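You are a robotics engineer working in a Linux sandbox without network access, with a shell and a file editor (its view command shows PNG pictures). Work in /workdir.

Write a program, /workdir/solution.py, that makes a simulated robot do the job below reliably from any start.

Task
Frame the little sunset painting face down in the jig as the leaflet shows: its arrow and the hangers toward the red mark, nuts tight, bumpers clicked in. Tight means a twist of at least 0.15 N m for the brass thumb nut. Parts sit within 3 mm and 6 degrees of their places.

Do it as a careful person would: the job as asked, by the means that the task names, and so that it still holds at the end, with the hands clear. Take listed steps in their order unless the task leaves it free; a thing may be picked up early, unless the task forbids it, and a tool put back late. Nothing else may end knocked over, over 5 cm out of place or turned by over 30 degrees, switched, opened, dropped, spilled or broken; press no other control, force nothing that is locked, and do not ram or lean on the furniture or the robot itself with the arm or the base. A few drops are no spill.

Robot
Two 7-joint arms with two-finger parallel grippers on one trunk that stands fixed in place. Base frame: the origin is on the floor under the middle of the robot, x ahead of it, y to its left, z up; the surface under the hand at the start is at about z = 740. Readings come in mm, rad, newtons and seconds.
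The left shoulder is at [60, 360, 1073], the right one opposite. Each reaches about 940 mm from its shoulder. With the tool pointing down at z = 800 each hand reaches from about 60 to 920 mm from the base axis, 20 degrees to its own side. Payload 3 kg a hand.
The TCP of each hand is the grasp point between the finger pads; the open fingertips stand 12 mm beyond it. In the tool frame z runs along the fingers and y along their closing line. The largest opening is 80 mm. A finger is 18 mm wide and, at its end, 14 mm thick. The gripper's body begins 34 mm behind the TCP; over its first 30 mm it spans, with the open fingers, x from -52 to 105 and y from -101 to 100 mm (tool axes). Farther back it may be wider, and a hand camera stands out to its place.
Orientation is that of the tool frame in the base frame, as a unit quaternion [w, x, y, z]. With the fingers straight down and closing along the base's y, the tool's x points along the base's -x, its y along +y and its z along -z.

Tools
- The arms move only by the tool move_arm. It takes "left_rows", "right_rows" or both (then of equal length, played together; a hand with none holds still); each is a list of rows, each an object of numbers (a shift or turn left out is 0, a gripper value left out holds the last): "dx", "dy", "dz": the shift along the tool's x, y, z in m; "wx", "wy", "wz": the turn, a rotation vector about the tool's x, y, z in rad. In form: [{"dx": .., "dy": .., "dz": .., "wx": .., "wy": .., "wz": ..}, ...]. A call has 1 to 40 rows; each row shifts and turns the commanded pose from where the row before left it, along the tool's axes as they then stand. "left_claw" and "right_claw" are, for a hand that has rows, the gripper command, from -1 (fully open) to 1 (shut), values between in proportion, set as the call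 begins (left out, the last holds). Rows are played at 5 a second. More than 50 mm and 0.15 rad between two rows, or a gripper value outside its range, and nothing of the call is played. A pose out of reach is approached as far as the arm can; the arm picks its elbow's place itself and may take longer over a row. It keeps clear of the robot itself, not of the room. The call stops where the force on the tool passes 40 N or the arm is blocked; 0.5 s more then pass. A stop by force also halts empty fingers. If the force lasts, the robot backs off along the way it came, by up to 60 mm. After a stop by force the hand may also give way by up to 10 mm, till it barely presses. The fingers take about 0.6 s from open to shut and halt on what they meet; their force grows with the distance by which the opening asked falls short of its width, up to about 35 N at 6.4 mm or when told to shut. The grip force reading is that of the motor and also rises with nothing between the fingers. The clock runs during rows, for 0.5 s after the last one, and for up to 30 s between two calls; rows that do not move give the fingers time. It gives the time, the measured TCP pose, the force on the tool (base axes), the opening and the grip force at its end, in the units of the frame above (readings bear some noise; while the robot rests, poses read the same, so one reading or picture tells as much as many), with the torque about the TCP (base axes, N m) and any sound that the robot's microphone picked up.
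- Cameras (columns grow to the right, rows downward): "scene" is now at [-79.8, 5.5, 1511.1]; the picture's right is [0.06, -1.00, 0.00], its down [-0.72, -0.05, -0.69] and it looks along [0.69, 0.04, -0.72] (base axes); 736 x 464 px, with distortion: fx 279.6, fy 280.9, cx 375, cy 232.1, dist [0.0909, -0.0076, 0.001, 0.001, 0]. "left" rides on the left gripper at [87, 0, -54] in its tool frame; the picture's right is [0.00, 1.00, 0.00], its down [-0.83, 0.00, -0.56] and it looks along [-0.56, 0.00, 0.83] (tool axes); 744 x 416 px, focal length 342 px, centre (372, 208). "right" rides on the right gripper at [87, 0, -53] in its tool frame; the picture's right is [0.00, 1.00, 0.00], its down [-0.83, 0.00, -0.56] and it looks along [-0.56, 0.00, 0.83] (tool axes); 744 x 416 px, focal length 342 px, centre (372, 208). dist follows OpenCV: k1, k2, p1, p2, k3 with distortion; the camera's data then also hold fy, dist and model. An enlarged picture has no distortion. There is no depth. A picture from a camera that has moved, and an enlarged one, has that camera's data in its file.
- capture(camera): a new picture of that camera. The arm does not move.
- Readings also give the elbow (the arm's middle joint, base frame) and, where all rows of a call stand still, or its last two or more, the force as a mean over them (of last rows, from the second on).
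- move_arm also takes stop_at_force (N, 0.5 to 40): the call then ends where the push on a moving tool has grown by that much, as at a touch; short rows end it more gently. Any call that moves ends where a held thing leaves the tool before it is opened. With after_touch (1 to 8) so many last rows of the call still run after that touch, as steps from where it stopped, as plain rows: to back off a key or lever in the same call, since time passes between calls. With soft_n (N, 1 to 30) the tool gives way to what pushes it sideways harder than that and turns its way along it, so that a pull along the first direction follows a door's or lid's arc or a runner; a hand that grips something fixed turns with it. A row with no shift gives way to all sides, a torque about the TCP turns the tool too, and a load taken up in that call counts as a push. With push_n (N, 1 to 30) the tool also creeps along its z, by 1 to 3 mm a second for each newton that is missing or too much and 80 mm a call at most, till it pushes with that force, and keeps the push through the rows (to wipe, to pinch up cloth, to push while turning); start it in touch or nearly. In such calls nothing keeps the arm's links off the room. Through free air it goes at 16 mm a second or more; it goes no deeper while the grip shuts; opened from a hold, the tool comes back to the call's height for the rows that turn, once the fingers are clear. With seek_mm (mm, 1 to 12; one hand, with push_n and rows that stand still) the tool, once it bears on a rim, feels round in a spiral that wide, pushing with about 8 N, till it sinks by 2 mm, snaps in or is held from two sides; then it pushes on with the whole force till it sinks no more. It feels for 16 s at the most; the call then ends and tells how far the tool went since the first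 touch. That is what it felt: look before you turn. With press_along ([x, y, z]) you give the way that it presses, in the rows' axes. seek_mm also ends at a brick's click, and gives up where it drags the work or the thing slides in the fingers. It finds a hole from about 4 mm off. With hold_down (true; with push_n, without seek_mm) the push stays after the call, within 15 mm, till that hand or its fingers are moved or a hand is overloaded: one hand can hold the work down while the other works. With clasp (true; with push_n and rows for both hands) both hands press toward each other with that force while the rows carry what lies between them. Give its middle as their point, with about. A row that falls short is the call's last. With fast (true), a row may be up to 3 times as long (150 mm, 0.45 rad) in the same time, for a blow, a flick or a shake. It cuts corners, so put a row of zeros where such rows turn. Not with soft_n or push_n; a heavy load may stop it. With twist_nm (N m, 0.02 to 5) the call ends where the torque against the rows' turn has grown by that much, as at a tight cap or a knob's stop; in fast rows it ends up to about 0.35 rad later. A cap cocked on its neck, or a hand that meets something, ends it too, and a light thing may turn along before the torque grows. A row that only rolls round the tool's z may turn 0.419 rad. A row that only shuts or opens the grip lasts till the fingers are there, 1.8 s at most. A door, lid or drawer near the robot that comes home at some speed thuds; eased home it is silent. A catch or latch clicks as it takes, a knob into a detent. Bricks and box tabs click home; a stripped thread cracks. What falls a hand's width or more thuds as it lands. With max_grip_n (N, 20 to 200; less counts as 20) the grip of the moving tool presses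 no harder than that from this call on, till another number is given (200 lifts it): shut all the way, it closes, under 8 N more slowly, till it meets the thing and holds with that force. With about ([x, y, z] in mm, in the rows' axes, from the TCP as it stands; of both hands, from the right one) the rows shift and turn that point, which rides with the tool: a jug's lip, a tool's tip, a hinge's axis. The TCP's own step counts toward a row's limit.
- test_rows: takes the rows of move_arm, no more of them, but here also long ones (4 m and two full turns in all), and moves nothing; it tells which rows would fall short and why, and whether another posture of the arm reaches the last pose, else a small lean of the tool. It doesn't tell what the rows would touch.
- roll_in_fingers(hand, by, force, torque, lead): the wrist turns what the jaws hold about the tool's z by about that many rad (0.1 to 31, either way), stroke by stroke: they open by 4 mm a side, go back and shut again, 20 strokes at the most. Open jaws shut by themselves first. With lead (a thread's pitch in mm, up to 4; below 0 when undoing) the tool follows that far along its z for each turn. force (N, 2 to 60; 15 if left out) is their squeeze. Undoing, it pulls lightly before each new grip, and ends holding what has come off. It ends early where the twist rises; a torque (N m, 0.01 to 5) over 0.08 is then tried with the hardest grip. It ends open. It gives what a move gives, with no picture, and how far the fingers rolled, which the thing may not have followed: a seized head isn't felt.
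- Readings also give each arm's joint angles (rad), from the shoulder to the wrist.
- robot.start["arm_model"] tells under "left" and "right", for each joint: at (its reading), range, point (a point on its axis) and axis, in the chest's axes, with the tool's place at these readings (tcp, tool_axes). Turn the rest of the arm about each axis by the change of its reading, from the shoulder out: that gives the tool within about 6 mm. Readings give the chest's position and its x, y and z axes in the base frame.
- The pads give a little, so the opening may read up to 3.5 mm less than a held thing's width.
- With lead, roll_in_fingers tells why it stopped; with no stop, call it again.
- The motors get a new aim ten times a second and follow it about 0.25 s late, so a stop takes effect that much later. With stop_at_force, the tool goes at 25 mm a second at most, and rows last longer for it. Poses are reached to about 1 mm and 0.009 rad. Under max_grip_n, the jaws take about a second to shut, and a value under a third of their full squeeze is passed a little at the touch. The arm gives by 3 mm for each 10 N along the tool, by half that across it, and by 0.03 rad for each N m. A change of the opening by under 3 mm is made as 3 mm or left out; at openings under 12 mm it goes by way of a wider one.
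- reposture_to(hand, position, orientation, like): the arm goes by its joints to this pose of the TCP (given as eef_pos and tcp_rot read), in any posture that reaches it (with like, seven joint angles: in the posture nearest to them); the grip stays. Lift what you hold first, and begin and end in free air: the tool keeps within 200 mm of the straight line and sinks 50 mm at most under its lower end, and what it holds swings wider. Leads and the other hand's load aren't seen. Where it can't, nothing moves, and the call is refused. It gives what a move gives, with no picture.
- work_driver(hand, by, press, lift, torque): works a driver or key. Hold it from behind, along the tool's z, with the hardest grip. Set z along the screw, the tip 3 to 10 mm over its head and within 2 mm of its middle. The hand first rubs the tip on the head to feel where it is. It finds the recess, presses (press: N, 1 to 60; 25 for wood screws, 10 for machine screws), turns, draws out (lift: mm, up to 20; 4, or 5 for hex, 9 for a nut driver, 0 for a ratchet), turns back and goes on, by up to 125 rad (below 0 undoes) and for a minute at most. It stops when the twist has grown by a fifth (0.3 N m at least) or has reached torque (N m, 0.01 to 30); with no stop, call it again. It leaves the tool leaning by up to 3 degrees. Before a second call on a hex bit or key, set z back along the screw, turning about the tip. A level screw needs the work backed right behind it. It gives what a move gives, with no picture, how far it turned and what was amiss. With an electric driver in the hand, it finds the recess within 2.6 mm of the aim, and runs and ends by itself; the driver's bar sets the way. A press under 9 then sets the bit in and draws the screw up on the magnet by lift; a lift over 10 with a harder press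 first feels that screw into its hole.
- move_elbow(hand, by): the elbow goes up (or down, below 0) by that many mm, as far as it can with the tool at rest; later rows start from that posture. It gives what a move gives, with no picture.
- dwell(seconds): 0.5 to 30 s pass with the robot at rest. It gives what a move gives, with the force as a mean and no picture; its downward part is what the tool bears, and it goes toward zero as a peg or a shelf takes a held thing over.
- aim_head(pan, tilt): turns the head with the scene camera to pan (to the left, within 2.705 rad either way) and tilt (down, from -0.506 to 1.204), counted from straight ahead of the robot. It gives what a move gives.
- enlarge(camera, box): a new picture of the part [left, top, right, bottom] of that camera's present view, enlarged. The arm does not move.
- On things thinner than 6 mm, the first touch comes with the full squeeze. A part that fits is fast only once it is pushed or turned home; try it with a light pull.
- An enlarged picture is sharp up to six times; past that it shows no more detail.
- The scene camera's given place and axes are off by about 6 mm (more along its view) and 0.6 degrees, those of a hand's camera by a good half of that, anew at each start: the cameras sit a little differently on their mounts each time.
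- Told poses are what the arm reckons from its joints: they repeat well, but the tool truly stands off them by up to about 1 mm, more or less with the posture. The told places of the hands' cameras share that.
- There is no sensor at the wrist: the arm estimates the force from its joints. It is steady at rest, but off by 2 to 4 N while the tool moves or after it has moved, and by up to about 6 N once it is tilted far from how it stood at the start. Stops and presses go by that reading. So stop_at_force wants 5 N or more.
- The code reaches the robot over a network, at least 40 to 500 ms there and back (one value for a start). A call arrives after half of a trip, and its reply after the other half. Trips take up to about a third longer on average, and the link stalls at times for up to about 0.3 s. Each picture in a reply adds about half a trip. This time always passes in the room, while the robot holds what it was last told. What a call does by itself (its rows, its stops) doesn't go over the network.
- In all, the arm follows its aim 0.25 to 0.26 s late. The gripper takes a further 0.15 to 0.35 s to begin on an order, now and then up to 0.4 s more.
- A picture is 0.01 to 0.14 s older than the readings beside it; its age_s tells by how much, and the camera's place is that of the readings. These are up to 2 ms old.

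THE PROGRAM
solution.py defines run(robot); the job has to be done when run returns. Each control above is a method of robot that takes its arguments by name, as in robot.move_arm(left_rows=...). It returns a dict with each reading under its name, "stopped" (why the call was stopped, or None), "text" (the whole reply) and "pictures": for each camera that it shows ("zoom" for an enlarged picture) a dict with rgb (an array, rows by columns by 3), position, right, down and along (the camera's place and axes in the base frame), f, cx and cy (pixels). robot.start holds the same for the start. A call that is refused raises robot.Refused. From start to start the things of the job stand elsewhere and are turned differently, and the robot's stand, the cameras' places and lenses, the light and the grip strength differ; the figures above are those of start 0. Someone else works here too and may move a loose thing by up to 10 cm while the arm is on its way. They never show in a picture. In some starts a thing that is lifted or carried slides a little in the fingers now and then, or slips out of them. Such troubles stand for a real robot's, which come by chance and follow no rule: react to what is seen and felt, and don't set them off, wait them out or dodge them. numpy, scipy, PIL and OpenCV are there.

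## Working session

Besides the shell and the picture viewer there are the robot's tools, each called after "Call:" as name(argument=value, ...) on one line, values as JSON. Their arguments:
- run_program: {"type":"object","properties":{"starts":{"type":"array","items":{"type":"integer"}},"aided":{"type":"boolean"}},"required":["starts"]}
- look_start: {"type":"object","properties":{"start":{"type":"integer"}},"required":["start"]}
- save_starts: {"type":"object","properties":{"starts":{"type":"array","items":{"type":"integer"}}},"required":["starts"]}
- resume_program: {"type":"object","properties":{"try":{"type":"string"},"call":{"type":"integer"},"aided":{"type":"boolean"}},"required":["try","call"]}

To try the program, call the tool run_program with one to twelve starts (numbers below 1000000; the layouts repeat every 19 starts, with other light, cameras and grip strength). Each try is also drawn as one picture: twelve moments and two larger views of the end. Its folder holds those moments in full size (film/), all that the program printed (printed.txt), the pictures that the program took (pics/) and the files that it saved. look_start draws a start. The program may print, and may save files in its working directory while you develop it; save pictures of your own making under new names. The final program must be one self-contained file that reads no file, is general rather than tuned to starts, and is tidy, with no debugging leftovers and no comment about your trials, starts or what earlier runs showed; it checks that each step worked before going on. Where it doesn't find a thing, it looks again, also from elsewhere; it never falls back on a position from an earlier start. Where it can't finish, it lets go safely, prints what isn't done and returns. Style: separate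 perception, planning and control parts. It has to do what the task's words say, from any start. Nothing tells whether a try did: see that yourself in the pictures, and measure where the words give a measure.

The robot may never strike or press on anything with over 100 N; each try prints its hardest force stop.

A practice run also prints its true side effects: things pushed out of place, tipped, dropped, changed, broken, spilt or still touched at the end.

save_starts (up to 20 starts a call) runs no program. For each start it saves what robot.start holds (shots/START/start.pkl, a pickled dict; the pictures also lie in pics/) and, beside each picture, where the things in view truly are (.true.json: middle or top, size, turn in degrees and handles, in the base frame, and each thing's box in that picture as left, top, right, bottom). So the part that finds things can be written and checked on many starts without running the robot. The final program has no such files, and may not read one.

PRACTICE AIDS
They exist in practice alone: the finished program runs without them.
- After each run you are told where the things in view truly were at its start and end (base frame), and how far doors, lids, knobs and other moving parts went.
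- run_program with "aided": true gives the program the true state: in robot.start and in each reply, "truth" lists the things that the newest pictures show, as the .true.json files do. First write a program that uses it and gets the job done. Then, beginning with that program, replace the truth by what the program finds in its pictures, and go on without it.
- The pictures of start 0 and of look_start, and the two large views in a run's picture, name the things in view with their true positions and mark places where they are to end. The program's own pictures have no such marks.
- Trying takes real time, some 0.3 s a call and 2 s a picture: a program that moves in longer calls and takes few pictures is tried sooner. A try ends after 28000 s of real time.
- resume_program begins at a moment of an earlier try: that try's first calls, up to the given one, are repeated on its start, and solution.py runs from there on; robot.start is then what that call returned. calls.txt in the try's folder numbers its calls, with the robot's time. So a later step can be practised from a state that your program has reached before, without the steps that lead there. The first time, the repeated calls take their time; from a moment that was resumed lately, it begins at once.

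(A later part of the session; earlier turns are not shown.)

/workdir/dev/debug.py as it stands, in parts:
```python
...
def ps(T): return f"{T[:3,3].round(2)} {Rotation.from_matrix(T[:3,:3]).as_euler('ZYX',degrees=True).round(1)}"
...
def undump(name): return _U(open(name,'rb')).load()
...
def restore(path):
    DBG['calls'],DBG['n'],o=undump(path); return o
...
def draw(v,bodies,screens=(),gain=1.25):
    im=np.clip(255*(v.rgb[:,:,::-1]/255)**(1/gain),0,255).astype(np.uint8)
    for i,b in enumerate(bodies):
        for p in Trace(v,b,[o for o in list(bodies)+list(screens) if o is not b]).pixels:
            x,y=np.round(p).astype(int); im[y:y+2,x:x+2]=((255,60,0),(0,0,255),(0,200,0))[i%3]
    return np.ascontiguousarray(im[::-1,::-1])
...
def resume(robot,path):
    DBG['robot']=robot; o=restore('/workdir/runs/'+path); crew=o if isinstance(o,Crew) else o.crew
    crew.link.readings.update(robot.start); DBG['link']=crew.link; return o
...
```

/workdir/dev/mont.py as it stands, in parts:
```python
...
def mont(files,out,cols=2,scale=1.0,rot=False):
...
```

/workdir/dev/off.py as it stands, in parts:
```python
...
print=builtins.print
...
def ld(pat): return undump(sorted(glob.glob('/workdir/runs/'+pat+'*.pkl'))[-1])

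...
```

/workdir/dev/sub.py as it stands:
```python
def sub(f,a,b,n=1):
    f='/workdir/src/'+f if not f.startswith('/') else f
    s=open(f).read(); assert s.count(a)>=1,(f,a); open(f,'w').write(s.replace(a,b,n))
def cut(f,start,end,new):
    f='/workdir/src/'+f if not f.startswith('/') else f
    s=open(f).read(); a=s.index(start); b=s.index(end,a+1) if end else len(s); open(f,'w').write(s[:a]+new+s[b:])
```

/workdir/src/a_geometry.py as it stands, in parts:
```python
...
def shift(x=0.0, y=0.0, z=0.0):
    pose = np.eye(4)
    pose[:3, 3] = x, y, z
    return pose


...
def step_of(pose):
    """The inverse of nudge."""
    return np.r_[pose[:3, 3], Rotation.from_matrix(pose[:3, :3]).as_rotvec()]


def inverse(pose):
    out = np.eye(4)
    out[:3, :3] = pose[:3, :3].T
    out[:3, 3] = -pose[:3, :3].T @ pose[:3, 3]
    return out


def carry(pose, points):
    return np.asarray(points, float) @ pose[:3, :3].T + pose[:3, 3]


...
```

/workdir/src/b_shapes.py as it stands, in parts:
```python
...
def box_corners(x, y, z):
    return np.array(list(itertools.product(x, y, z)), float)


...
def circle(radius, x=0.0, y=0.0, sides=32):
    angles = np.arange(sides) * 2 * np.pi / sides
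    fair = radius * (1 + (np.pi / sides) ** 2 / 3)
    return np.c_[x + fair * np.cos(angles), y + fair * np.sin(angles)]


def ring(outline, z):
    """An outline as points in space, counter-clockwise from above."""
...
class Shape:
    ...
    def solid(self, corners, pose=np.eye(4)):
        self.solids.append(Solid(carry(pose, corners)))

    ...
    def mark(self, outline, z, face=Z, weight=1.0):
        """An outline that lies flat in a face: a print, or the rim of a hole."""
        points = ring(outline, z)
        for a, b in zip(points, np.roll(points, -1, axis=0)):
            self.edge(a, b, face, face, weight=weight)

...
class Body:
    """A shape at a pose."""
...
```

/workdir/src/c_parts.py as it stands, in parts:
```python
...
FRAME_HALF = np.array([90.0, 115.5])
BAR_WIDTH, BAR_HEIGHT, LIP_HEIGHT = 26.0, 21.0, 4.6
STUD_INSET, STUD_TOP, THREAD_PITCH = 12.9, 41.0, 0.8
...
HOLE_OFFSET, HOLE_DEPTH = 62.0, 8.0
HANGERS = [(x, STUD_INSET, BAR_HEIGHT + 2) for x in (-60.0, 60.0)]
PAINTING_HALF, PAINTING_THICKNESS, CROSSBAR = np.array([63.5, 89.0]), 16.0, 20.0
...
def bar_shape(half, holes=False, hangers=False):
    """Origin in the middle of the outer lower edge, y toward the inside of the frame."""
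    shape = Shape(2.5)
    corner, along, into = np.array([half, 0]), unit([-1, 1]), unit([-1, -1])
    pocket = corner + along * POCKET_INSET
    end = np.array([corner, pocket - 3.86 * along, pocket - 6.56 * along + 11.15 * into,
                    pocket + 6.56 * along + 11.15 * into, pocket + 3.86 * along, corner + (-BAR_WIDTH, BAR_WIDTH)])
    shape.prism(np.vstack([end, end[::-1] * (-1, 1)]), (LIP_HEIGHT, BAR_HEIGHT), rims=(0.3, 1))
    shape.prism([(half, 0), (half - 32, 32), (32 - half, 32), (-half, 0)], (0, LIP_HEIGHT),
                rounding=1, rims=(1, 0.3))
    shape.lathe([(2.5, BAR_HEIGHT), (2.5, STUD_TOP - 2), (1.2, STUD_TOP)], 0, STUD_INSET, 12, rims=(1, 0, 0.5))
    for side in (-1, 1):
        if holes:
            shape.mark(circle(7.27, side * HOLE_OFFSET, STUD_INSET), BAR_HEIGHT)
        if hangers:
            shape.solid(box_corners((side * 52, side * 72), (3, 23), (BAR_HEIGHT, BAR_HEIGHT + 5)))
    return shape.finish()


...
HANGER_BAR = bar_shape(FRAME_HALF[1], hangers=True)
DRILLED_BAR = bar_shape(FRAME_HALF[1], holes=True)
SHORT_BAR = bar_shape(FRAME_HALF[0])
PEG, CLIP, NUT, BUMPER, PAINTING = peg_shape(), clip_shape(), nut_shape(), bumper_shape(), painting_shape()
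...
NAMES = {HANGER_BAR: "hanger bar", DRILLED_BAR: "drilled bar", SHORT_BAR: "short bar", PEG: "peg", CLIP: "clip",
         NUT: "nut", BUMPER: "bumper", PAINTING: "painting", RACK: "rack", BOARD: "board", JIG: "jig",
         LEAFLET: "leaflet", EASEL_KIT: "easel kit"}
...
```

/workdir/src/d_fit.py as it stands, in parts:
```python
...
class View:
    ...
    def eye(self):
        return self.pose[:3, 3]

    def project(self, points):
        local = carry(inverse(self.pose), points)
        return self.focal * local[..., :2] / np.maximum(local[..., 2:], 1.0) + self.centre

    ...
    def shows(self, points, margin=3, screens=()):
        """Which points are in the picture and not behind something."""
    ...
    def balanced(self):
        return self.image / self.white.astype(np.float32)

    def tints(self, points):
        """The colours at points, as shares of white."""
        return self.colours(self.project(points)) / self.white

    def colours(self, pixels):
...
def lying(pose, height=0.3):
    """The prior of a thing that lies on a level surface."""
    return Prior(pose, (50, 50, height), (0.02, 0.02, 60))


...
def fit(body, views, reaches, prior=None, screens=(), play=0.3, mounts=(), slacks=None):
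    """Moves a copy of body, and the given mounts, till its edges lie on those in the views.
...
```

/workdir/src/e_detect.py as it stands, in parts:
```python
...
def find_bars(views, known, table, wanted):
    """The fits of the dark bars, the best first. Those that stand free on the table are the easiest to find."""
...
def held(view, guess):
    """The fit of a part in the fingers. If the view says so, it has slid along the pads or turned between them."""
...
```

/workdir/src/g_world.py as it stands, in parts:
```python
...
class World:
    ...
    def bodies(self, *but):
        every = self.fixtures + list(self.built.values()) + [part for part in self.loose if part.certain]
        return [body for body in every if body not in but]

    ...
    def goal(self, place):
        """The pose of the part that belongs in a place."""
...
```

```bash
cd /workdir; cat dev/mont.py; sed -n 15,36p runs/044_start124/log.txt | cut -c1-150; sed -n 15,30p runs/044_start120/log.txt | cut -c1-150; python3 - <<'E'
import cv2,glob,numpy as np
def m(fs,out,cols=3,w=620):
    ims=[]
    for f in fs:
        g=sorted(glob.glob('/workdir/runs/'+f+'*.jpg'))[0]; im=cv2.imread(g); im=cv2.resize(im,(w,round(w*im.shape[0]/im.shape[1])),interpolation=cv2.INTER_AREA)
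        cv2.putText(im,f.split('start')[1],(4,16),0,0.55,(0,255,255),2); ims.append(im)
    while len(ims)%cols: ims.append(ims[0]*0)
    cv2.imwrite(out,np.vstack([np.hstack(ims[i:i+cols]) for i in range(0,len(ims),cols)]))
m(['044_start120/d001','044_start120/d002','044_start120/d004','044_start120/d007','044_start124/d001','044_start124/d002','044_start124/d004','044_start124/d007'],'/tmp/a.png',2,744)
E
```

```text
import sys,cv2,numpy as np
def mont(files,out,cols=2,scale=1.0,rot=False):
    ims=[cv2.imread(f) if isinstance(f,str) else f for f in files]
    if rot: ims=[i[::-1,::-1] for i in ims]
    ims=[cv2.resize(i,None,fx=scale,fy=scale,interpolation=cv2.INTER_AREA if scale<1 else cv2.INTER_CUBIC) for i in ims]
    h=max(i.shape[0] for i in ims);w=max(i.shape[1] for i in ims)
    rows=-(-len(ims)//cols)
    o=np.zeros((rows*h,cols*w,3),np.uint8)
    for k,i in enumerate(ims):
        o[k//cols*h:k//cols*h+i.shape[0],k%cols*w:k%cols*w+i.shape[1]]=i
    cv2.imwrite(out,o)
if __name__=='__main__':
    mont(sys.argv[4:],sys.argv[1],int(sys.argv[2]),abs(float(sys.argv[3])),float(sys.argv[3])<0)
[98 d9] hanger bar [741. 448. 760.] left lean 12 w26 -> ('bar', 0)
  d010_examine_hanger_bar s=0.54 [13.1 -0.1  0.  -0.  -0.   0.1]
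[101 d10] hanger bar [754. 448. 760.] left lean 0 w26 -> ('bar', 0)
  d011_examine_hanger_bar s=0.67 [15.3  0.  -0.   0.   0.  -0.1]
[104 d11] hanger bar [770. 448. 760.] left lean 0 w26 -> ('bar', 0)
  d012_examine_hanger_bar s=0.84 [15.6  0.3 -0.  -0.  -0.  -0. ]
[107 d12] hanger bar [785. 448. 760.] left lean 0 w26 -> ('bar', 0)
  d013_examine_hanger_bar s=0.84 [ 0.1 -0.1 -0.  -0.  -0.   0. ]
  d014_examine_hanger_bar s=0.80 [-0.7  0.5  0.   0.  -0.   0. ]
  closed take 25.6
  d015_load_hanger_bar s=0.91 [-2.  -0.1  0.  -0.  -0.7 -0.3]
  d016_load_hanger_bar s=0.92 [-0.1 -0.2  0.  -0.1 -0.   0.1]
  d017_seated_hanger_bar s=0.83 [ 0.5 -0.4  0.  -0.  -0.   0.1]
[128 d17] drilled bar [715. 300. 760.] left lean 0 w26 -> ('bar', 2)
  d018_examine_drilled_bar s=0.92 [ 0.3  1.   0.7 -0.  -0.   0.1]
  d019_examine_drilled_bar s=0.87 [ 0.3  0.   0.  -0.   0.   0. ]
  closed take 25.6
  d020_load_drilled_bar s=0.84 [-0.8  0.3  0.  -0.   0.9 -0.4]
  d021_load_drilled_bar s=0.88 [ 0.2  0.1  0.  -0.  -0.1  0.1]
  d022_load_drilled_bar s=0.88 [ 0.4  0.   0.  -0.  -1.2 -0.3]
  d023_load_drilled_bar s=0.87 [-0.2  0.   0.  -0.  -0.8 -0.2]
  d024_seated_drilled_bar s=0.83 [-0.4 -0.4  0.  -0.  -0.   0.1]
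[95 d9] hanger bar [701.  64. 780.] right lean 4 w26 -> ('bar', 0)
  d010_examine_hanger_bar s=0.78 [-1.   0.2  0.2  0.7 -0.   0.2]
  d011_examine_hanger_bar s=0.71 [-4.  -0.4  5.8 -3.6  1.5 -0.4]
  closed take 25.6
  d012_load_hanger_bar s=0.83 [ 4.9  0.2 -4.9 -0.   0.8 -0.3]
  d013_load_hanger_bar s=0.84 [-0.1 -0.  -0.  -0.  -0.1 -0. ]
  d014_seated_hanger_bar s=0.75 [-0.3 -0.4  0.   0.   0.   0. ]
[118 d14] drilled bar [588. 185. 760.] left lean 0 w26 -> ('bar', 2)
  d015_examine_drilled_bar s=0.94 [-0.4  0.2  0.3  0.   0.   0.1]
  d016_examine_drilled_bar s=0.92 [ 0.2 -0.4  0.  -0.  -0.  -0. ]
  closed take 25.6
  d017_load_drilled_bar s=0.88 [-0.4  0.1  0.   0.   0.9 -0.2]
  d018_load_drilled_bar s=0.86 [0.1 0.  0.  0.  0.  0. ]
  d019_load_drilled_bar s=0.87 [ 0.2  0.   0.   0.  -0.7 -0.1]
  d020_seated_drilled_bar s=0.88 [ 0.1 -0.8 -0.  -0.  -0.   0.1]
[149 d20] short bar [626. 262. 760.] left lean 0 w26 -> ('bar', 1)
```

View /tmp/a.png

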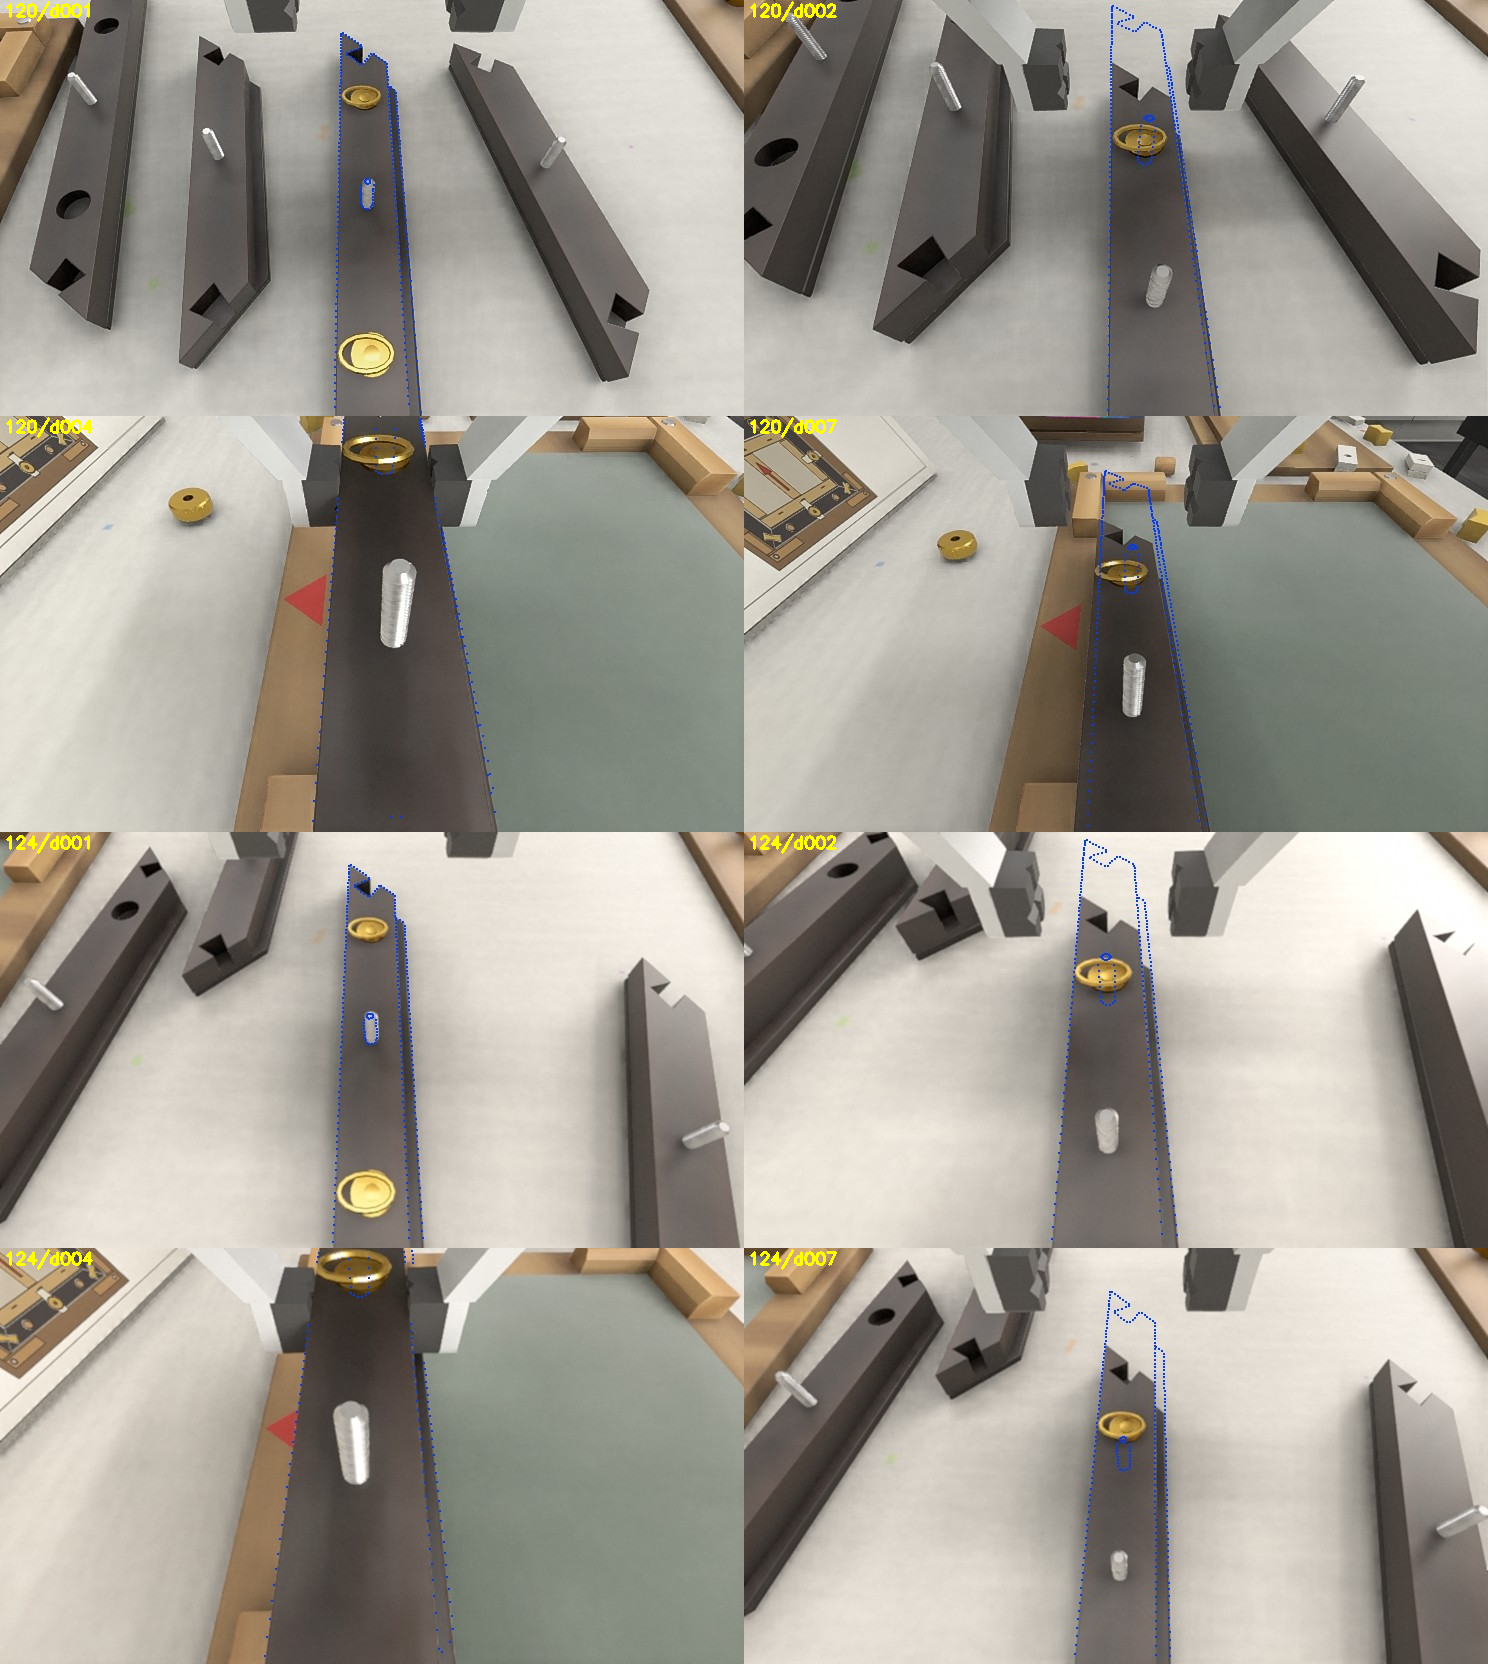

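```bash
cd /workdir; cat > dev/m.py <<'E'
import cv2,glob,numpy as np,sys
def m(fs,out,cols=3,w=620):
    ims=[]
    for f in fs:
        g=sorted(glob.glob('/workdir/runs/'+f+'*.jpg'))[0]; im=cv2.imread(g); im=cv2.resize(im,(w,round(w*im.shape[0]/im.shape[1])),interpolation=cv2.INTER_AREA)
        cv2.putText(im,f.split('start')[1],(4,16),0,0.55,(0,255,255),2); ims.append(im)
    while len(ims)%cols: ims.append(ims[0]*0)
    cv2.imwrite(out,np.vstack([np.hstack(ims[i:i+cols]) for i in range(0,len(ims),cols)]))
if __name__=='__main__': m([sys.argv[1]+'/d%03d'%int(k) for k in sys.argv[4:]],'/tmp/a.png',int(sys.argv[2]),int(sys.argv[3]))
E
python3 dev/m.py 044_start130 2 744 6 7 9 10 16 17; sed -n '63,110p' runs/044_start130/calls.txt | awk '{printf "%s:%s ",$1,$4}'
```

```text
63:enlarge 64:move_arm 65:reposture_to 66:reposture_to 67:reposture_to 68:move_arm 69:enlarge 70:move_arm 71:enlarge 72:move_arm 73:move_arm 74:move_arm 75:enlarge 76:move_arm 77:reposture_to 78:reposture_to 79:reposture_to 80:move_arm 81:capture 82:move_arm 83:move_arm 84:move_arm 85:move_arm 86:move_arm 87:move_arm 88:dwell 89:move_arm 90:capture 91:move_arm 92:move_arm 93:move_arm 94:move_arm 95:move_arm 96:move_arm 97:dwell 98:move_arm 99:capture 100:move_arm 101:move_arm 102:move_arm 103:move_arm 104:move_arm 105:move_arm 106:dwell 107:move_arm 108:reposture_to 109:reposture_to 110:reposture_to 
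```

View /tmp/a.png

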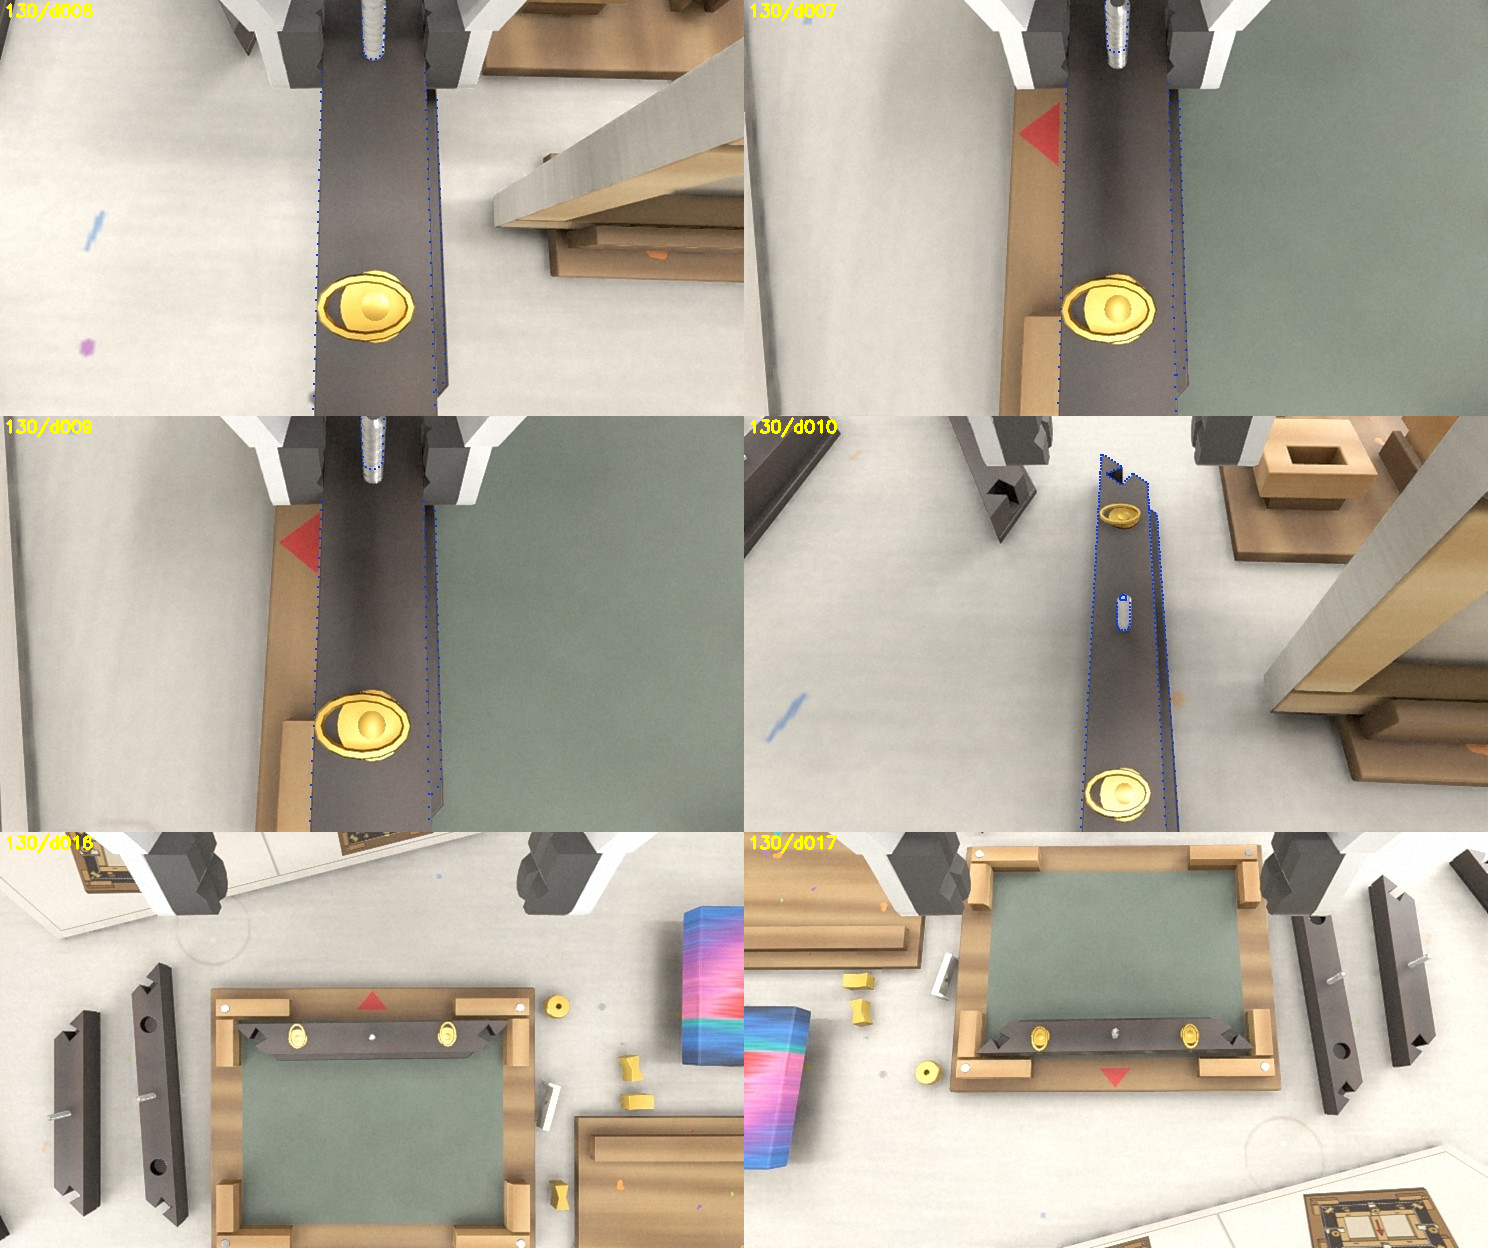

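```bash
cd /workdir; cat > /tmp/t2.py <<'E'
exec(open('/workdir/dev/off.py').read())
ims=[]
for n in (16,17):
    v,b=ld(f'044_start130/d{n:03d}')
    r,g,bl=v.balanced.transpose(2,0,1)
    for th in (1.5,1.2,):
        m=(r+g+bl<th)&(g<1.03*r)&(bl>0.6*r)
        ims.append(cv2.resize(np.dstack([m*255]*3).astype(np.uint8)[::-1,::-1],None,fx=0.7,fy=0.7))
    print(v.white, v.tints(np.array([[597,180,773.],[520,205,752]])))
# rectified hanger rings
def rect(v,pose,c,z,r=16,k=10):
    g=np.mgrid[-r:r:1/k,-r:r:1/k].transpose(1,2,0)
    p=carry(pose,np.dstack([g[...,1]+c[0],g[...,0]+c[1],np.full(g.shape[:2],z)]))
    im=v.colours(v.project(p))[:,:,::-1].astype(np.uint8).copy()
    for t in range(0,2*r*k,5*k): 
        im[(t+k)%len(im),::4]=(255,0,0); im[::4,(t+k)%len(im)]=(255,0,0)
    return im
mont(ims,'/tmp/a.png',2)
ims=[]
for pat in ('044_start130/d010','044_start120/d001','044_start124/d001','044_start121/d001','044_start123/d001'):
    try: v,b=ld(pat)
    except: continue
    if b[0].shape is not HANGER_BAR: continue
    for x in (-60,60):
        p=carry(b[0].pose,(x,13,23)); print(pat,x,carry(inverse(b[0].pose),v.eye).round())
        ims.append(rect(v,b[0].pose,(x,13),24))
mont(ims,'/tmp/b.png',4)
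E
python3 /tmp/t2.py
```

```text
[239.41 231.98 218.17] [[0.42 0.4  0.4 ]
 [0.5  0.56 0.52]]
[254.4  251.92 237.09] [[0.32 0.3  0.29]
 [0.49 0.54 0.51]]
044_start130/d010 -60 [ 80.  13. 157.]
044_start130/d010 60 [ 80.  13. 157.]
044_start120/d001 -60 [ 89.   9. 194.]
044_start120/d001 60 [ 89.   9. 194.]
044_start124/d001 -60 [ 87.  17. 190.]
044_start124/d001 60 [ 87.  17. 190.]
```

View /tmp/a.png

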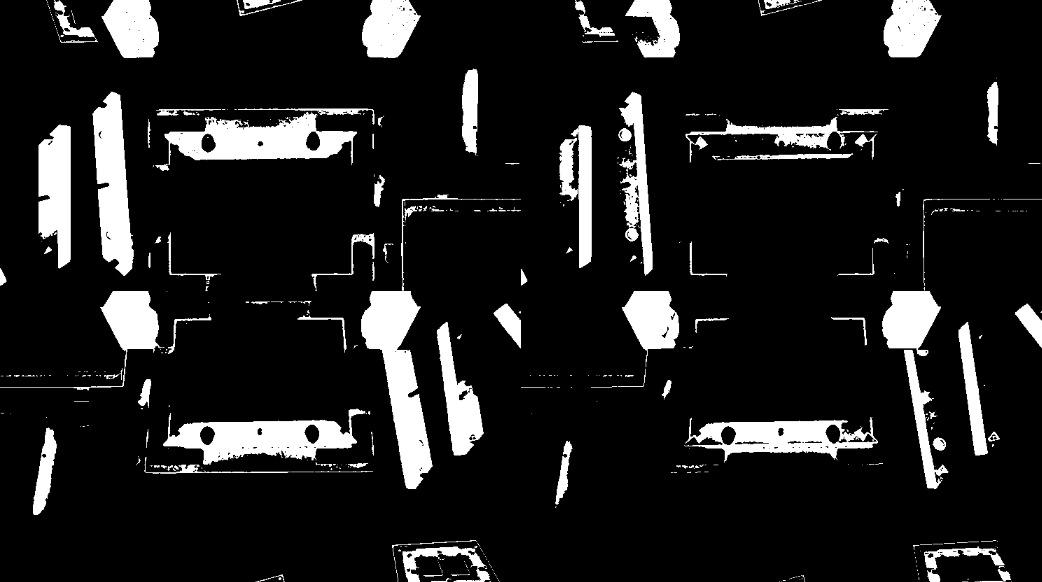

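View /tmp/b.png

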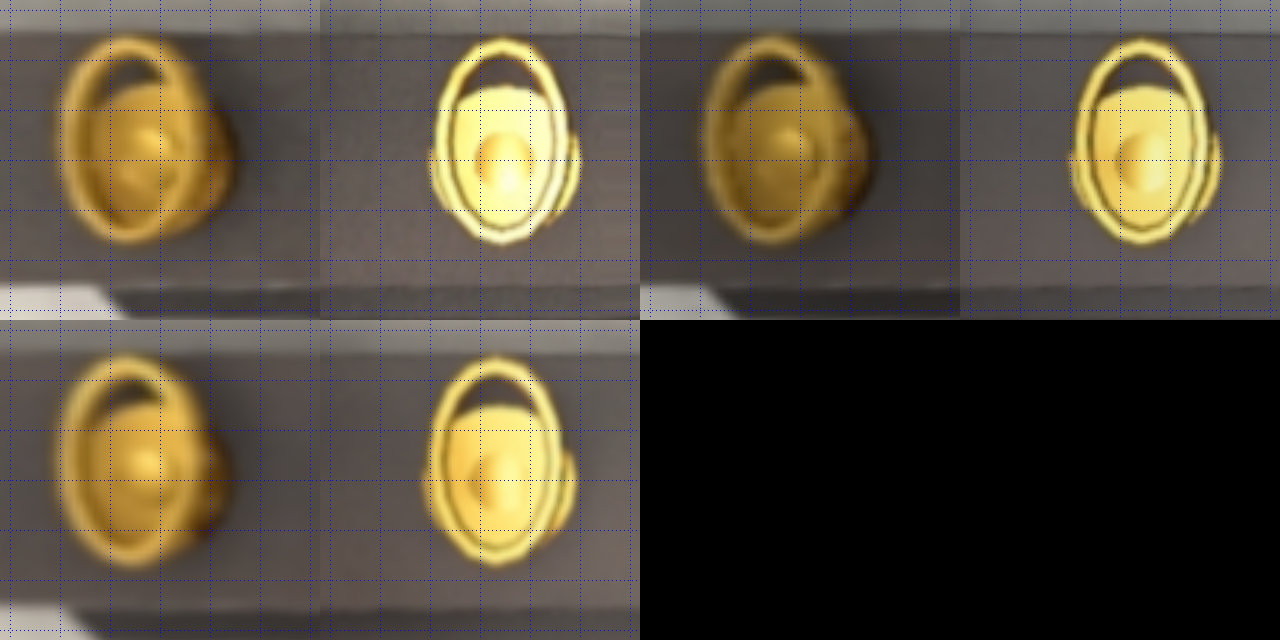

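```bash
cd /workdir; cat > /tmp/t3.py <<'E'
exec(open('/workdir/dev/off.py').read())
crew=restore('/workdir/runs/044_start130/ck_survey.pkl'); w=crew.world
w.loose=[p for p in w.loose if p.shape is not HANGER_BAR]
V=[ld(f'044_start130/d{n:03d}')[0] for n in (16,17)]
_loc=locate
def locate(view,views,guesses,reach,*a,**k):
    m=_loc(view,views,guesses,reach,*a,**k); print('  locate',[ps(g.pose) for g in guesses[6::13]][:2],round(reach),'->',NAMES[m.body.shape],ps(m.body.pose),round(m.support,2),round(m.balance,2)); return m
t=time.time(); r=find_bars(V,w.bodies(),w.table,lambda p:np.linalg.norm(p[:2]-(599,206))<165); print(time.time()-t,[(ps(m.body.pose),m.support) for m in r])
print(ps(w.goal(('bar',0))))
E
python3 /tmp/t3.py
cat > /tmp/t4.py <<'E'
exec(open('/workdir/dev/off.py').read())
from scipy.optimize import minimize
data=[]
for f in sorted(glob.glob('/workdir/runs/04[234]_*/d00*_examine_hanger_bar.pkl')):
    v,b=undump(f); m=fit(b[0],[v],(1,0.7),lying(b[0].pose,0.5))
    if m.support>0.8 and m.balance>0.7: data.append((v,m.body.pose))
print(len(data)); data=data[::2]
def score(p,kind):
    tot=0
    a=np.linspace(0,2*np.pi,48,endpoint=False)
    for v,pose in data:
        for s in (-1,1):
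            x,y,z,rx,ry=p
            def pts(d): return carry(pose,np.c_[s*x+(rx+d)*np.cos(a),y+(ry+d)*np.sin(a),np.full(48,z)])
            if v.shows(pts(0)).all():
                i,o=v.tints(pts(-0.4)),v.tints(pts(0.4))
                f=lambda t:(t[:,1]-t[:,2])/(t.sum(1)+0.3)
                tot+=np.mean(f(i)-f(o))
    return -tot
for p0 in ((62,11,26,6.9,10.3),(62,13,22,7.5,7.5)):
    r=minimize(score,p0,args=(0,),method='Nelder-Mead',options=dict(maxfev=400,initial_simplex=np.vstack([p0,p0+0.5*np.eye(5)]))); print(r.x,r.fun)
E
python3 /tmp/t4.py
```

```text
  locate ['[632.31 206.03 773.82] [ 91.7   1.3 -36.6]', '[606.36 204.82 754.7 ] [-88.3  -1.3  36. ]'] 35 -> short bar [614.1  198.05 755.29] [-89.3   0.    0. ] 0.47 0.31
  locate ['[632.43 206.05 772.42] [ 92.    1.3 -32. ]', '[607.13 204.73 755.34] [-88.1  -1.4  36. ]'] 34 -> hanger bar [648.08 197.76 773.93] [ 90.2   1.3 -32. ] 0.45 0.25
2.7288384437561035 []
[616.   205.16 751.83] [90.  0.  0.]
47
[62.24 11.07 24.73  7.16 10.54] -3.2471282482147217
[61.95 13.11 21.99  7.81  8.13] -2.8361756801605225
```

```bash
cd /workdir; cat > /tmp/e4.py <<'E'
exec(open('/workdir/dev/sub.py').read())
sub('b_shapes.py','XXXX','XXXX') if 0 else None
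sub('c_parts.py','HANGERS = [(x, STUD_INSET, BAR_HEIGHT + 2) for x in (-60.0, 60.0)]','HANGERS = [(x, STUD_INSET, BAR_HEIGHT + 2) for x in (-HOLE_OFFSET, HOLE_OFFSET)]')
sub('c_parts.py','''            shape.solid(box_corners((side * 52, side * 72), (3, 23), (BAR_HEIGHT, BAR_HEIGHT + 5)))''',
'''            loop = circle(1) * (7.1, 10.5) + (side * HOLE_OFFSET, 11.05)
            shape.solid(np.vstack([ring(loop[::4], BAR_HEIGHT), ring(loop[::4], BAR_HEIGHT + 3.7)]))
            shape.mark(loop, BAR_HEIGHT + 3.7)''')
sub('c_parts.py','SHORT_BAR = bar_shape(FRAME_HALF[0])','PLAIN_BAR = bar_shape(FRAME_HALF[1])  # a long bar that is not yet told from the other\nSHORT_BAR = bar_shape(FRAME_HALF[0])')
E
python3 /tmp/e4.py; cat > /tmp/t5.py <<'E'
exec(open('/workdir/dev/off.py').read())
import collections
rows=collections.defaultdict(list)
for f in sorted(glob.glob('/workdir/runs/04[234]_*/d0[0-4]*_bar.pkl')):
    tag=os.path.basename(f)[5:-4]
    if tag.startswith('sighted'): continue
    v,b=undump(f); m=fit(b[0],[v],(),lying(b[0].pose,0.5))
    rows[tag].append((m.support*m.balance,m.support,m.balance,f.split('start')[1][:8]))
for t,r in sorted(rows.items()):
    r.sort(); print(t,len(r),'median',np.round(np.median([x[:3] for x in r],axis=0),2)); print('   ',' '.join(f"{x[3]}:{x[1]:.2f}/{x[2]:.2f}" for x in r[:14]))
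E
python3 /tmp/t5.py
```

```text
examine_drilled_bar 54 median [0.81 0.91 0.9 ]
    44/d007_:0.37/0.16 40/d011_:0.74/0.50 46/d011_:0.79/0.47 46/d007_:0.80/0.51 50/d012_:0.84/0.59 53/d011_:0.86/0.68 129/d011:0.87/0.71 43/d019_:0.84/0.75 48/d007_:0.81/0.80 45/d015_:0.86/0.77 42/d008_:0.87/0.80 46/d010_:0.90/0.78 46/d006_:0.90/0.80 120/d016:0.91/0.80
examine_hanger_bar 67 median [0.65 0.84 0.78]
    124/d007:0.48/0.03 124/d010:0.50/0.08 124/d002:0.47/0.11 120/d002:0.49/0.11 124/d011:0.60/0.14 40/d002_:0.19/0.45 120/d011:0.67/0.71 123/d006:0.77/0.69 130/d005:0.80/0.70 124/d014:0.76/0.75 42/d002_:0.80/0.72 53/d006_:0.82/0.71 40/d005_:0.81/0.71 120/d010:0.73/0.80
examine_short_bar 109 median [0.74 0.86 0.84]
    43/d030_:0.13/0.05 52/d021_:0.15/0.11 50/d017_:0.04/0.72 125/d018:0.42/0.44 46/d016_:0.77/0.63 46/d021_:0.77/0.68 45/d025_:0.79/0.70 45/d020_:0.79/0.72 125/d022:0.83/0.72 40/d021_:0.76/0.79 53/d021_:0.82/0.75 43/d025_:0.79/0.78 121/d020:0.80/0.78 50/d026_:0.83/0.77
load_drilled_bar 56 median [0.73 0.88 0.82]
    53/d012_:0.77/0.63 129/d012:0.88/0.64 120/d017:0.88/0.68 40/d013_:0.89/0.69 43/d022_:0.91/0.70 43/d021_:0.92/0.70 128/d014:0.88/0.73 120/d019:0.87/0.74 120/d018:0.86/0.75 128/d013:0.87/0.74 43/d020_:0.91/0.72 48/d009_:0.88/0.75 42/d010_:0.79/0.84 125/d009:0.93/0.72
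load_hanger_bar 65 median [0.38 0.82 0.46]
    124/d004:0.68/0.10 124/d006:0.72/0.12 120/d003:0.69/0.18 124/d005:0.73/0.17 124/d003:0.71/0.18 120/d004:0.69/0.22 120/d005:0.71/0.23 120/d006:0.68/0.25 130/d008:0.78/0.23 129/d008:0.78/0.32 48/d003_:0.83/0.31 121/d012:0.82/0.33 48/d004_:0.82/0.33 130/d007:0.77/0.36
load_short_bar 106 median [0.76 0.87 0.87]
    43/d036_:0.82/0.76 121/d022:0.82/0.77 125/d015:0.78/0.84 129/d018:0.86/0.76 127/d028:0.81/0.81 40/d017_:0.83/0.80 43/d027_:0.86/0.79 42/d020_:0.88/0.77 48/d013_:0.85/0.82 127/d022:0.83/0.83 55/d023_:0.86/0.80 48/d014_:0.86/0.80 121/d021:0.87/0.80 42/d016_:0.88/0.80
seated_drilled_bar 25 median [0.81 0.87 0.91]
    124/d024:0.83/0.76 48/d010_:0.83/0.78 40/d014_:0.83/0.82 121/d018:0.83/0.86 43/d023_:0.85/0.86 126/d014:0.87/0.84 53/d014_:0.88/0.86 54/d010_:0.87/0.89 50/d015_:0.87/0.90 127/d018:0.86/0.92 55/d014_:0.88/0.91 46/d014_:0.87/0.92 123/d014:0.87/0.92 128/d015:0.89/0.91
seated_hanger_bar 26 median [0.6  0.82 0.73]
    120/d007:0.25/0.52 124/d017:0.78/0.69 48/d005_:0.80/0.72 53/d009_:0.82/0.70 51/d013_:0.84/0.68 40/d009_:0.76/0.75 126/d009:0.84/0.69 121/d013:0.79/0.74 127/d013:0.82/0.71 44/d005_:0.81/0.72 128/d009:0.84/0.71 46/d005_:0.83/0.71 42/d006_:0.81/0.73 43/d017_:0.80/0.75
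seated_short_bar 50 median [0.7  0.81 0.86]
    124/d035:0.71/0.57 46/d024_:0.69/0.64 48/d020_:0.68/0.67 122/d025:0.77/0.64 40/d019_:0.74/0.74 43/d037_:0.80/0.69 121/d023:0.69/0.87 52/d019_:0.75/0.81 52/d029_:0.81/0.74 56/d020_:0.80/0.77 48/d015_:0.78/0.80 127/d029:0.81/0.77 45/d023_:0.74/0.86 56/d015_:0.82/0.78
```

```bash
cd /workdir; cat > /tmp/t6.py <<'E'
exec(open('/workdir/dev/off.py').read())
ims=[]
for pat in ('044_start130/d007','044_start129/d008','042_start48/d003','044_start121/d012'):
    v,b=ld(pat); m=held(v,b[0]); print(pat,round(m.support,2),round(m.balance,2),(step_of(inverse(b[0].pose)@m.body.pose)*K).round(1))
    print('   ',[ (x,round((q:=fit(Body(b[0].shape,m.body.pose@shift(x)),[v],())).support*q.balance,2)) for x in np.arange(-3,6.1,0.5).tolist()])
    ims.append(draw(v,[m.body]))
mont(ims,'/tmp/a.png',2)
E
python3 /tmp/t6.py
```

```text
044_start130/d007 0.84 0.88 [ 3.9 -0.  -1.1 -0.  -1.   0. ]
    [(-3.0, np.float64(0.32)), (-2.5, np.float64(0.18)), (-2.0, np.float64(0.43)), (-1.5, np.float64(0.44)), (-1.0, np.float64(0.39)), (-0.5, np.float64(0.34)), (0.0, np.float64(0.74)), (0.5, np.float64(0.47)), (1.0, np.float64(0.52)), (1.5, np.float64(0.3)), (2.0, np.float64(0.34)), (2.5, np.float64(0.36)), (3.0, np.float64(0.34)), (3.5, np.float64(0.14)), (4.0, np.float64(0.16)), (4.5, np.float64(0.22)), (5.0, np.float64(0.17)), (5.5, np.float64(0.15)), (6.0, np.float64(0.2))]
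044_start129/d008 0.81 0.75 [ 1.8 -0.   0.  -0.  -0.1  0. ]
    [(-3.0, np.float64(0.22)), (-2.5, np.float64(0.37)), (-2.0, np.float64(0.33)), (-1.5, np.float64(0.28)), (-1.0, np.float64(0.24)), (-0.5, np.float64(0.44)), (0.0, np.float64(0.61)), (0.5, np.float64(0.46)), (1.0, np.float64(0.31)), (1.5, np.float64(0.22)), (2.0, np.float64(0.35)), (2.5, np.float64(0.29)), (3.0, np.float64(0.13)), (3.5, np.float64(0.1)), (4.0, np.float64(0.18)), (4.5, np.float64(0.19)), (5.0, np.float64(0.18)), (5.5, np.float64(0.16)), (6.0, np.float64(0.09))]
042_start48/d003 0.89 0.8 [ 1.5  0.   0.  -0.  -0.  -0. ]
    [(-3.0, np.float64(0.17)), (-2.5, np.float64(0.36)), (-2.0, np.float64(0.44)), (-1.5, np.float64(0.25)), (-1.0, np.float64(0.42)), (-0.5, np.float64(0.35)), (0.0, np.float64(0.72)), (0.5, np.float64(0.44)), (1.0, np.float64(0.5)), (1.5, np.float64(0.39)), (2.0, np.float64(0.28)), (2.5, np.float64(0.24)), (3.0, np.float64(0.29)), (3.5, np.float64(0.23)), (4.0, np.float64(0.15)), (4.5, np.float64(0.17)), (5.0, np.float64(0.1)), (5.5, np.float64(0.12)), (6.0, np.float64(0.16))]
044_start121/d012 0.88 0.85 [ 1.5 -0.  -0.  -0.  -0.   0. ]
    [(-3.0, np.float64(0.18)), (-2.5, np.float64(0.28)), (-2.0, np.float64(0.42)), (-1.5, np.float64(0.27)), (-1.0, np.float64(0.36)), (-0.5, np.float64(0.33)), (0.0, np.float64(0.75)), (0.5, np.float64(0.41)), (1.0, np.float64(0.39)), (1.5, np.float64(0.33)), (2.0, np.float64(0.24)), (2.5, np.float64(0.38)), (3.0, np.float64(0.19)), (3.5, np.float64(0.17)), (4.0, np.float64(0.11)), (4.5, np.float64(0.17)), (5.0, np.float64(0.17)), (5.5, np.float64(0.13)), (6.0, np.float64(0.1))]
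```

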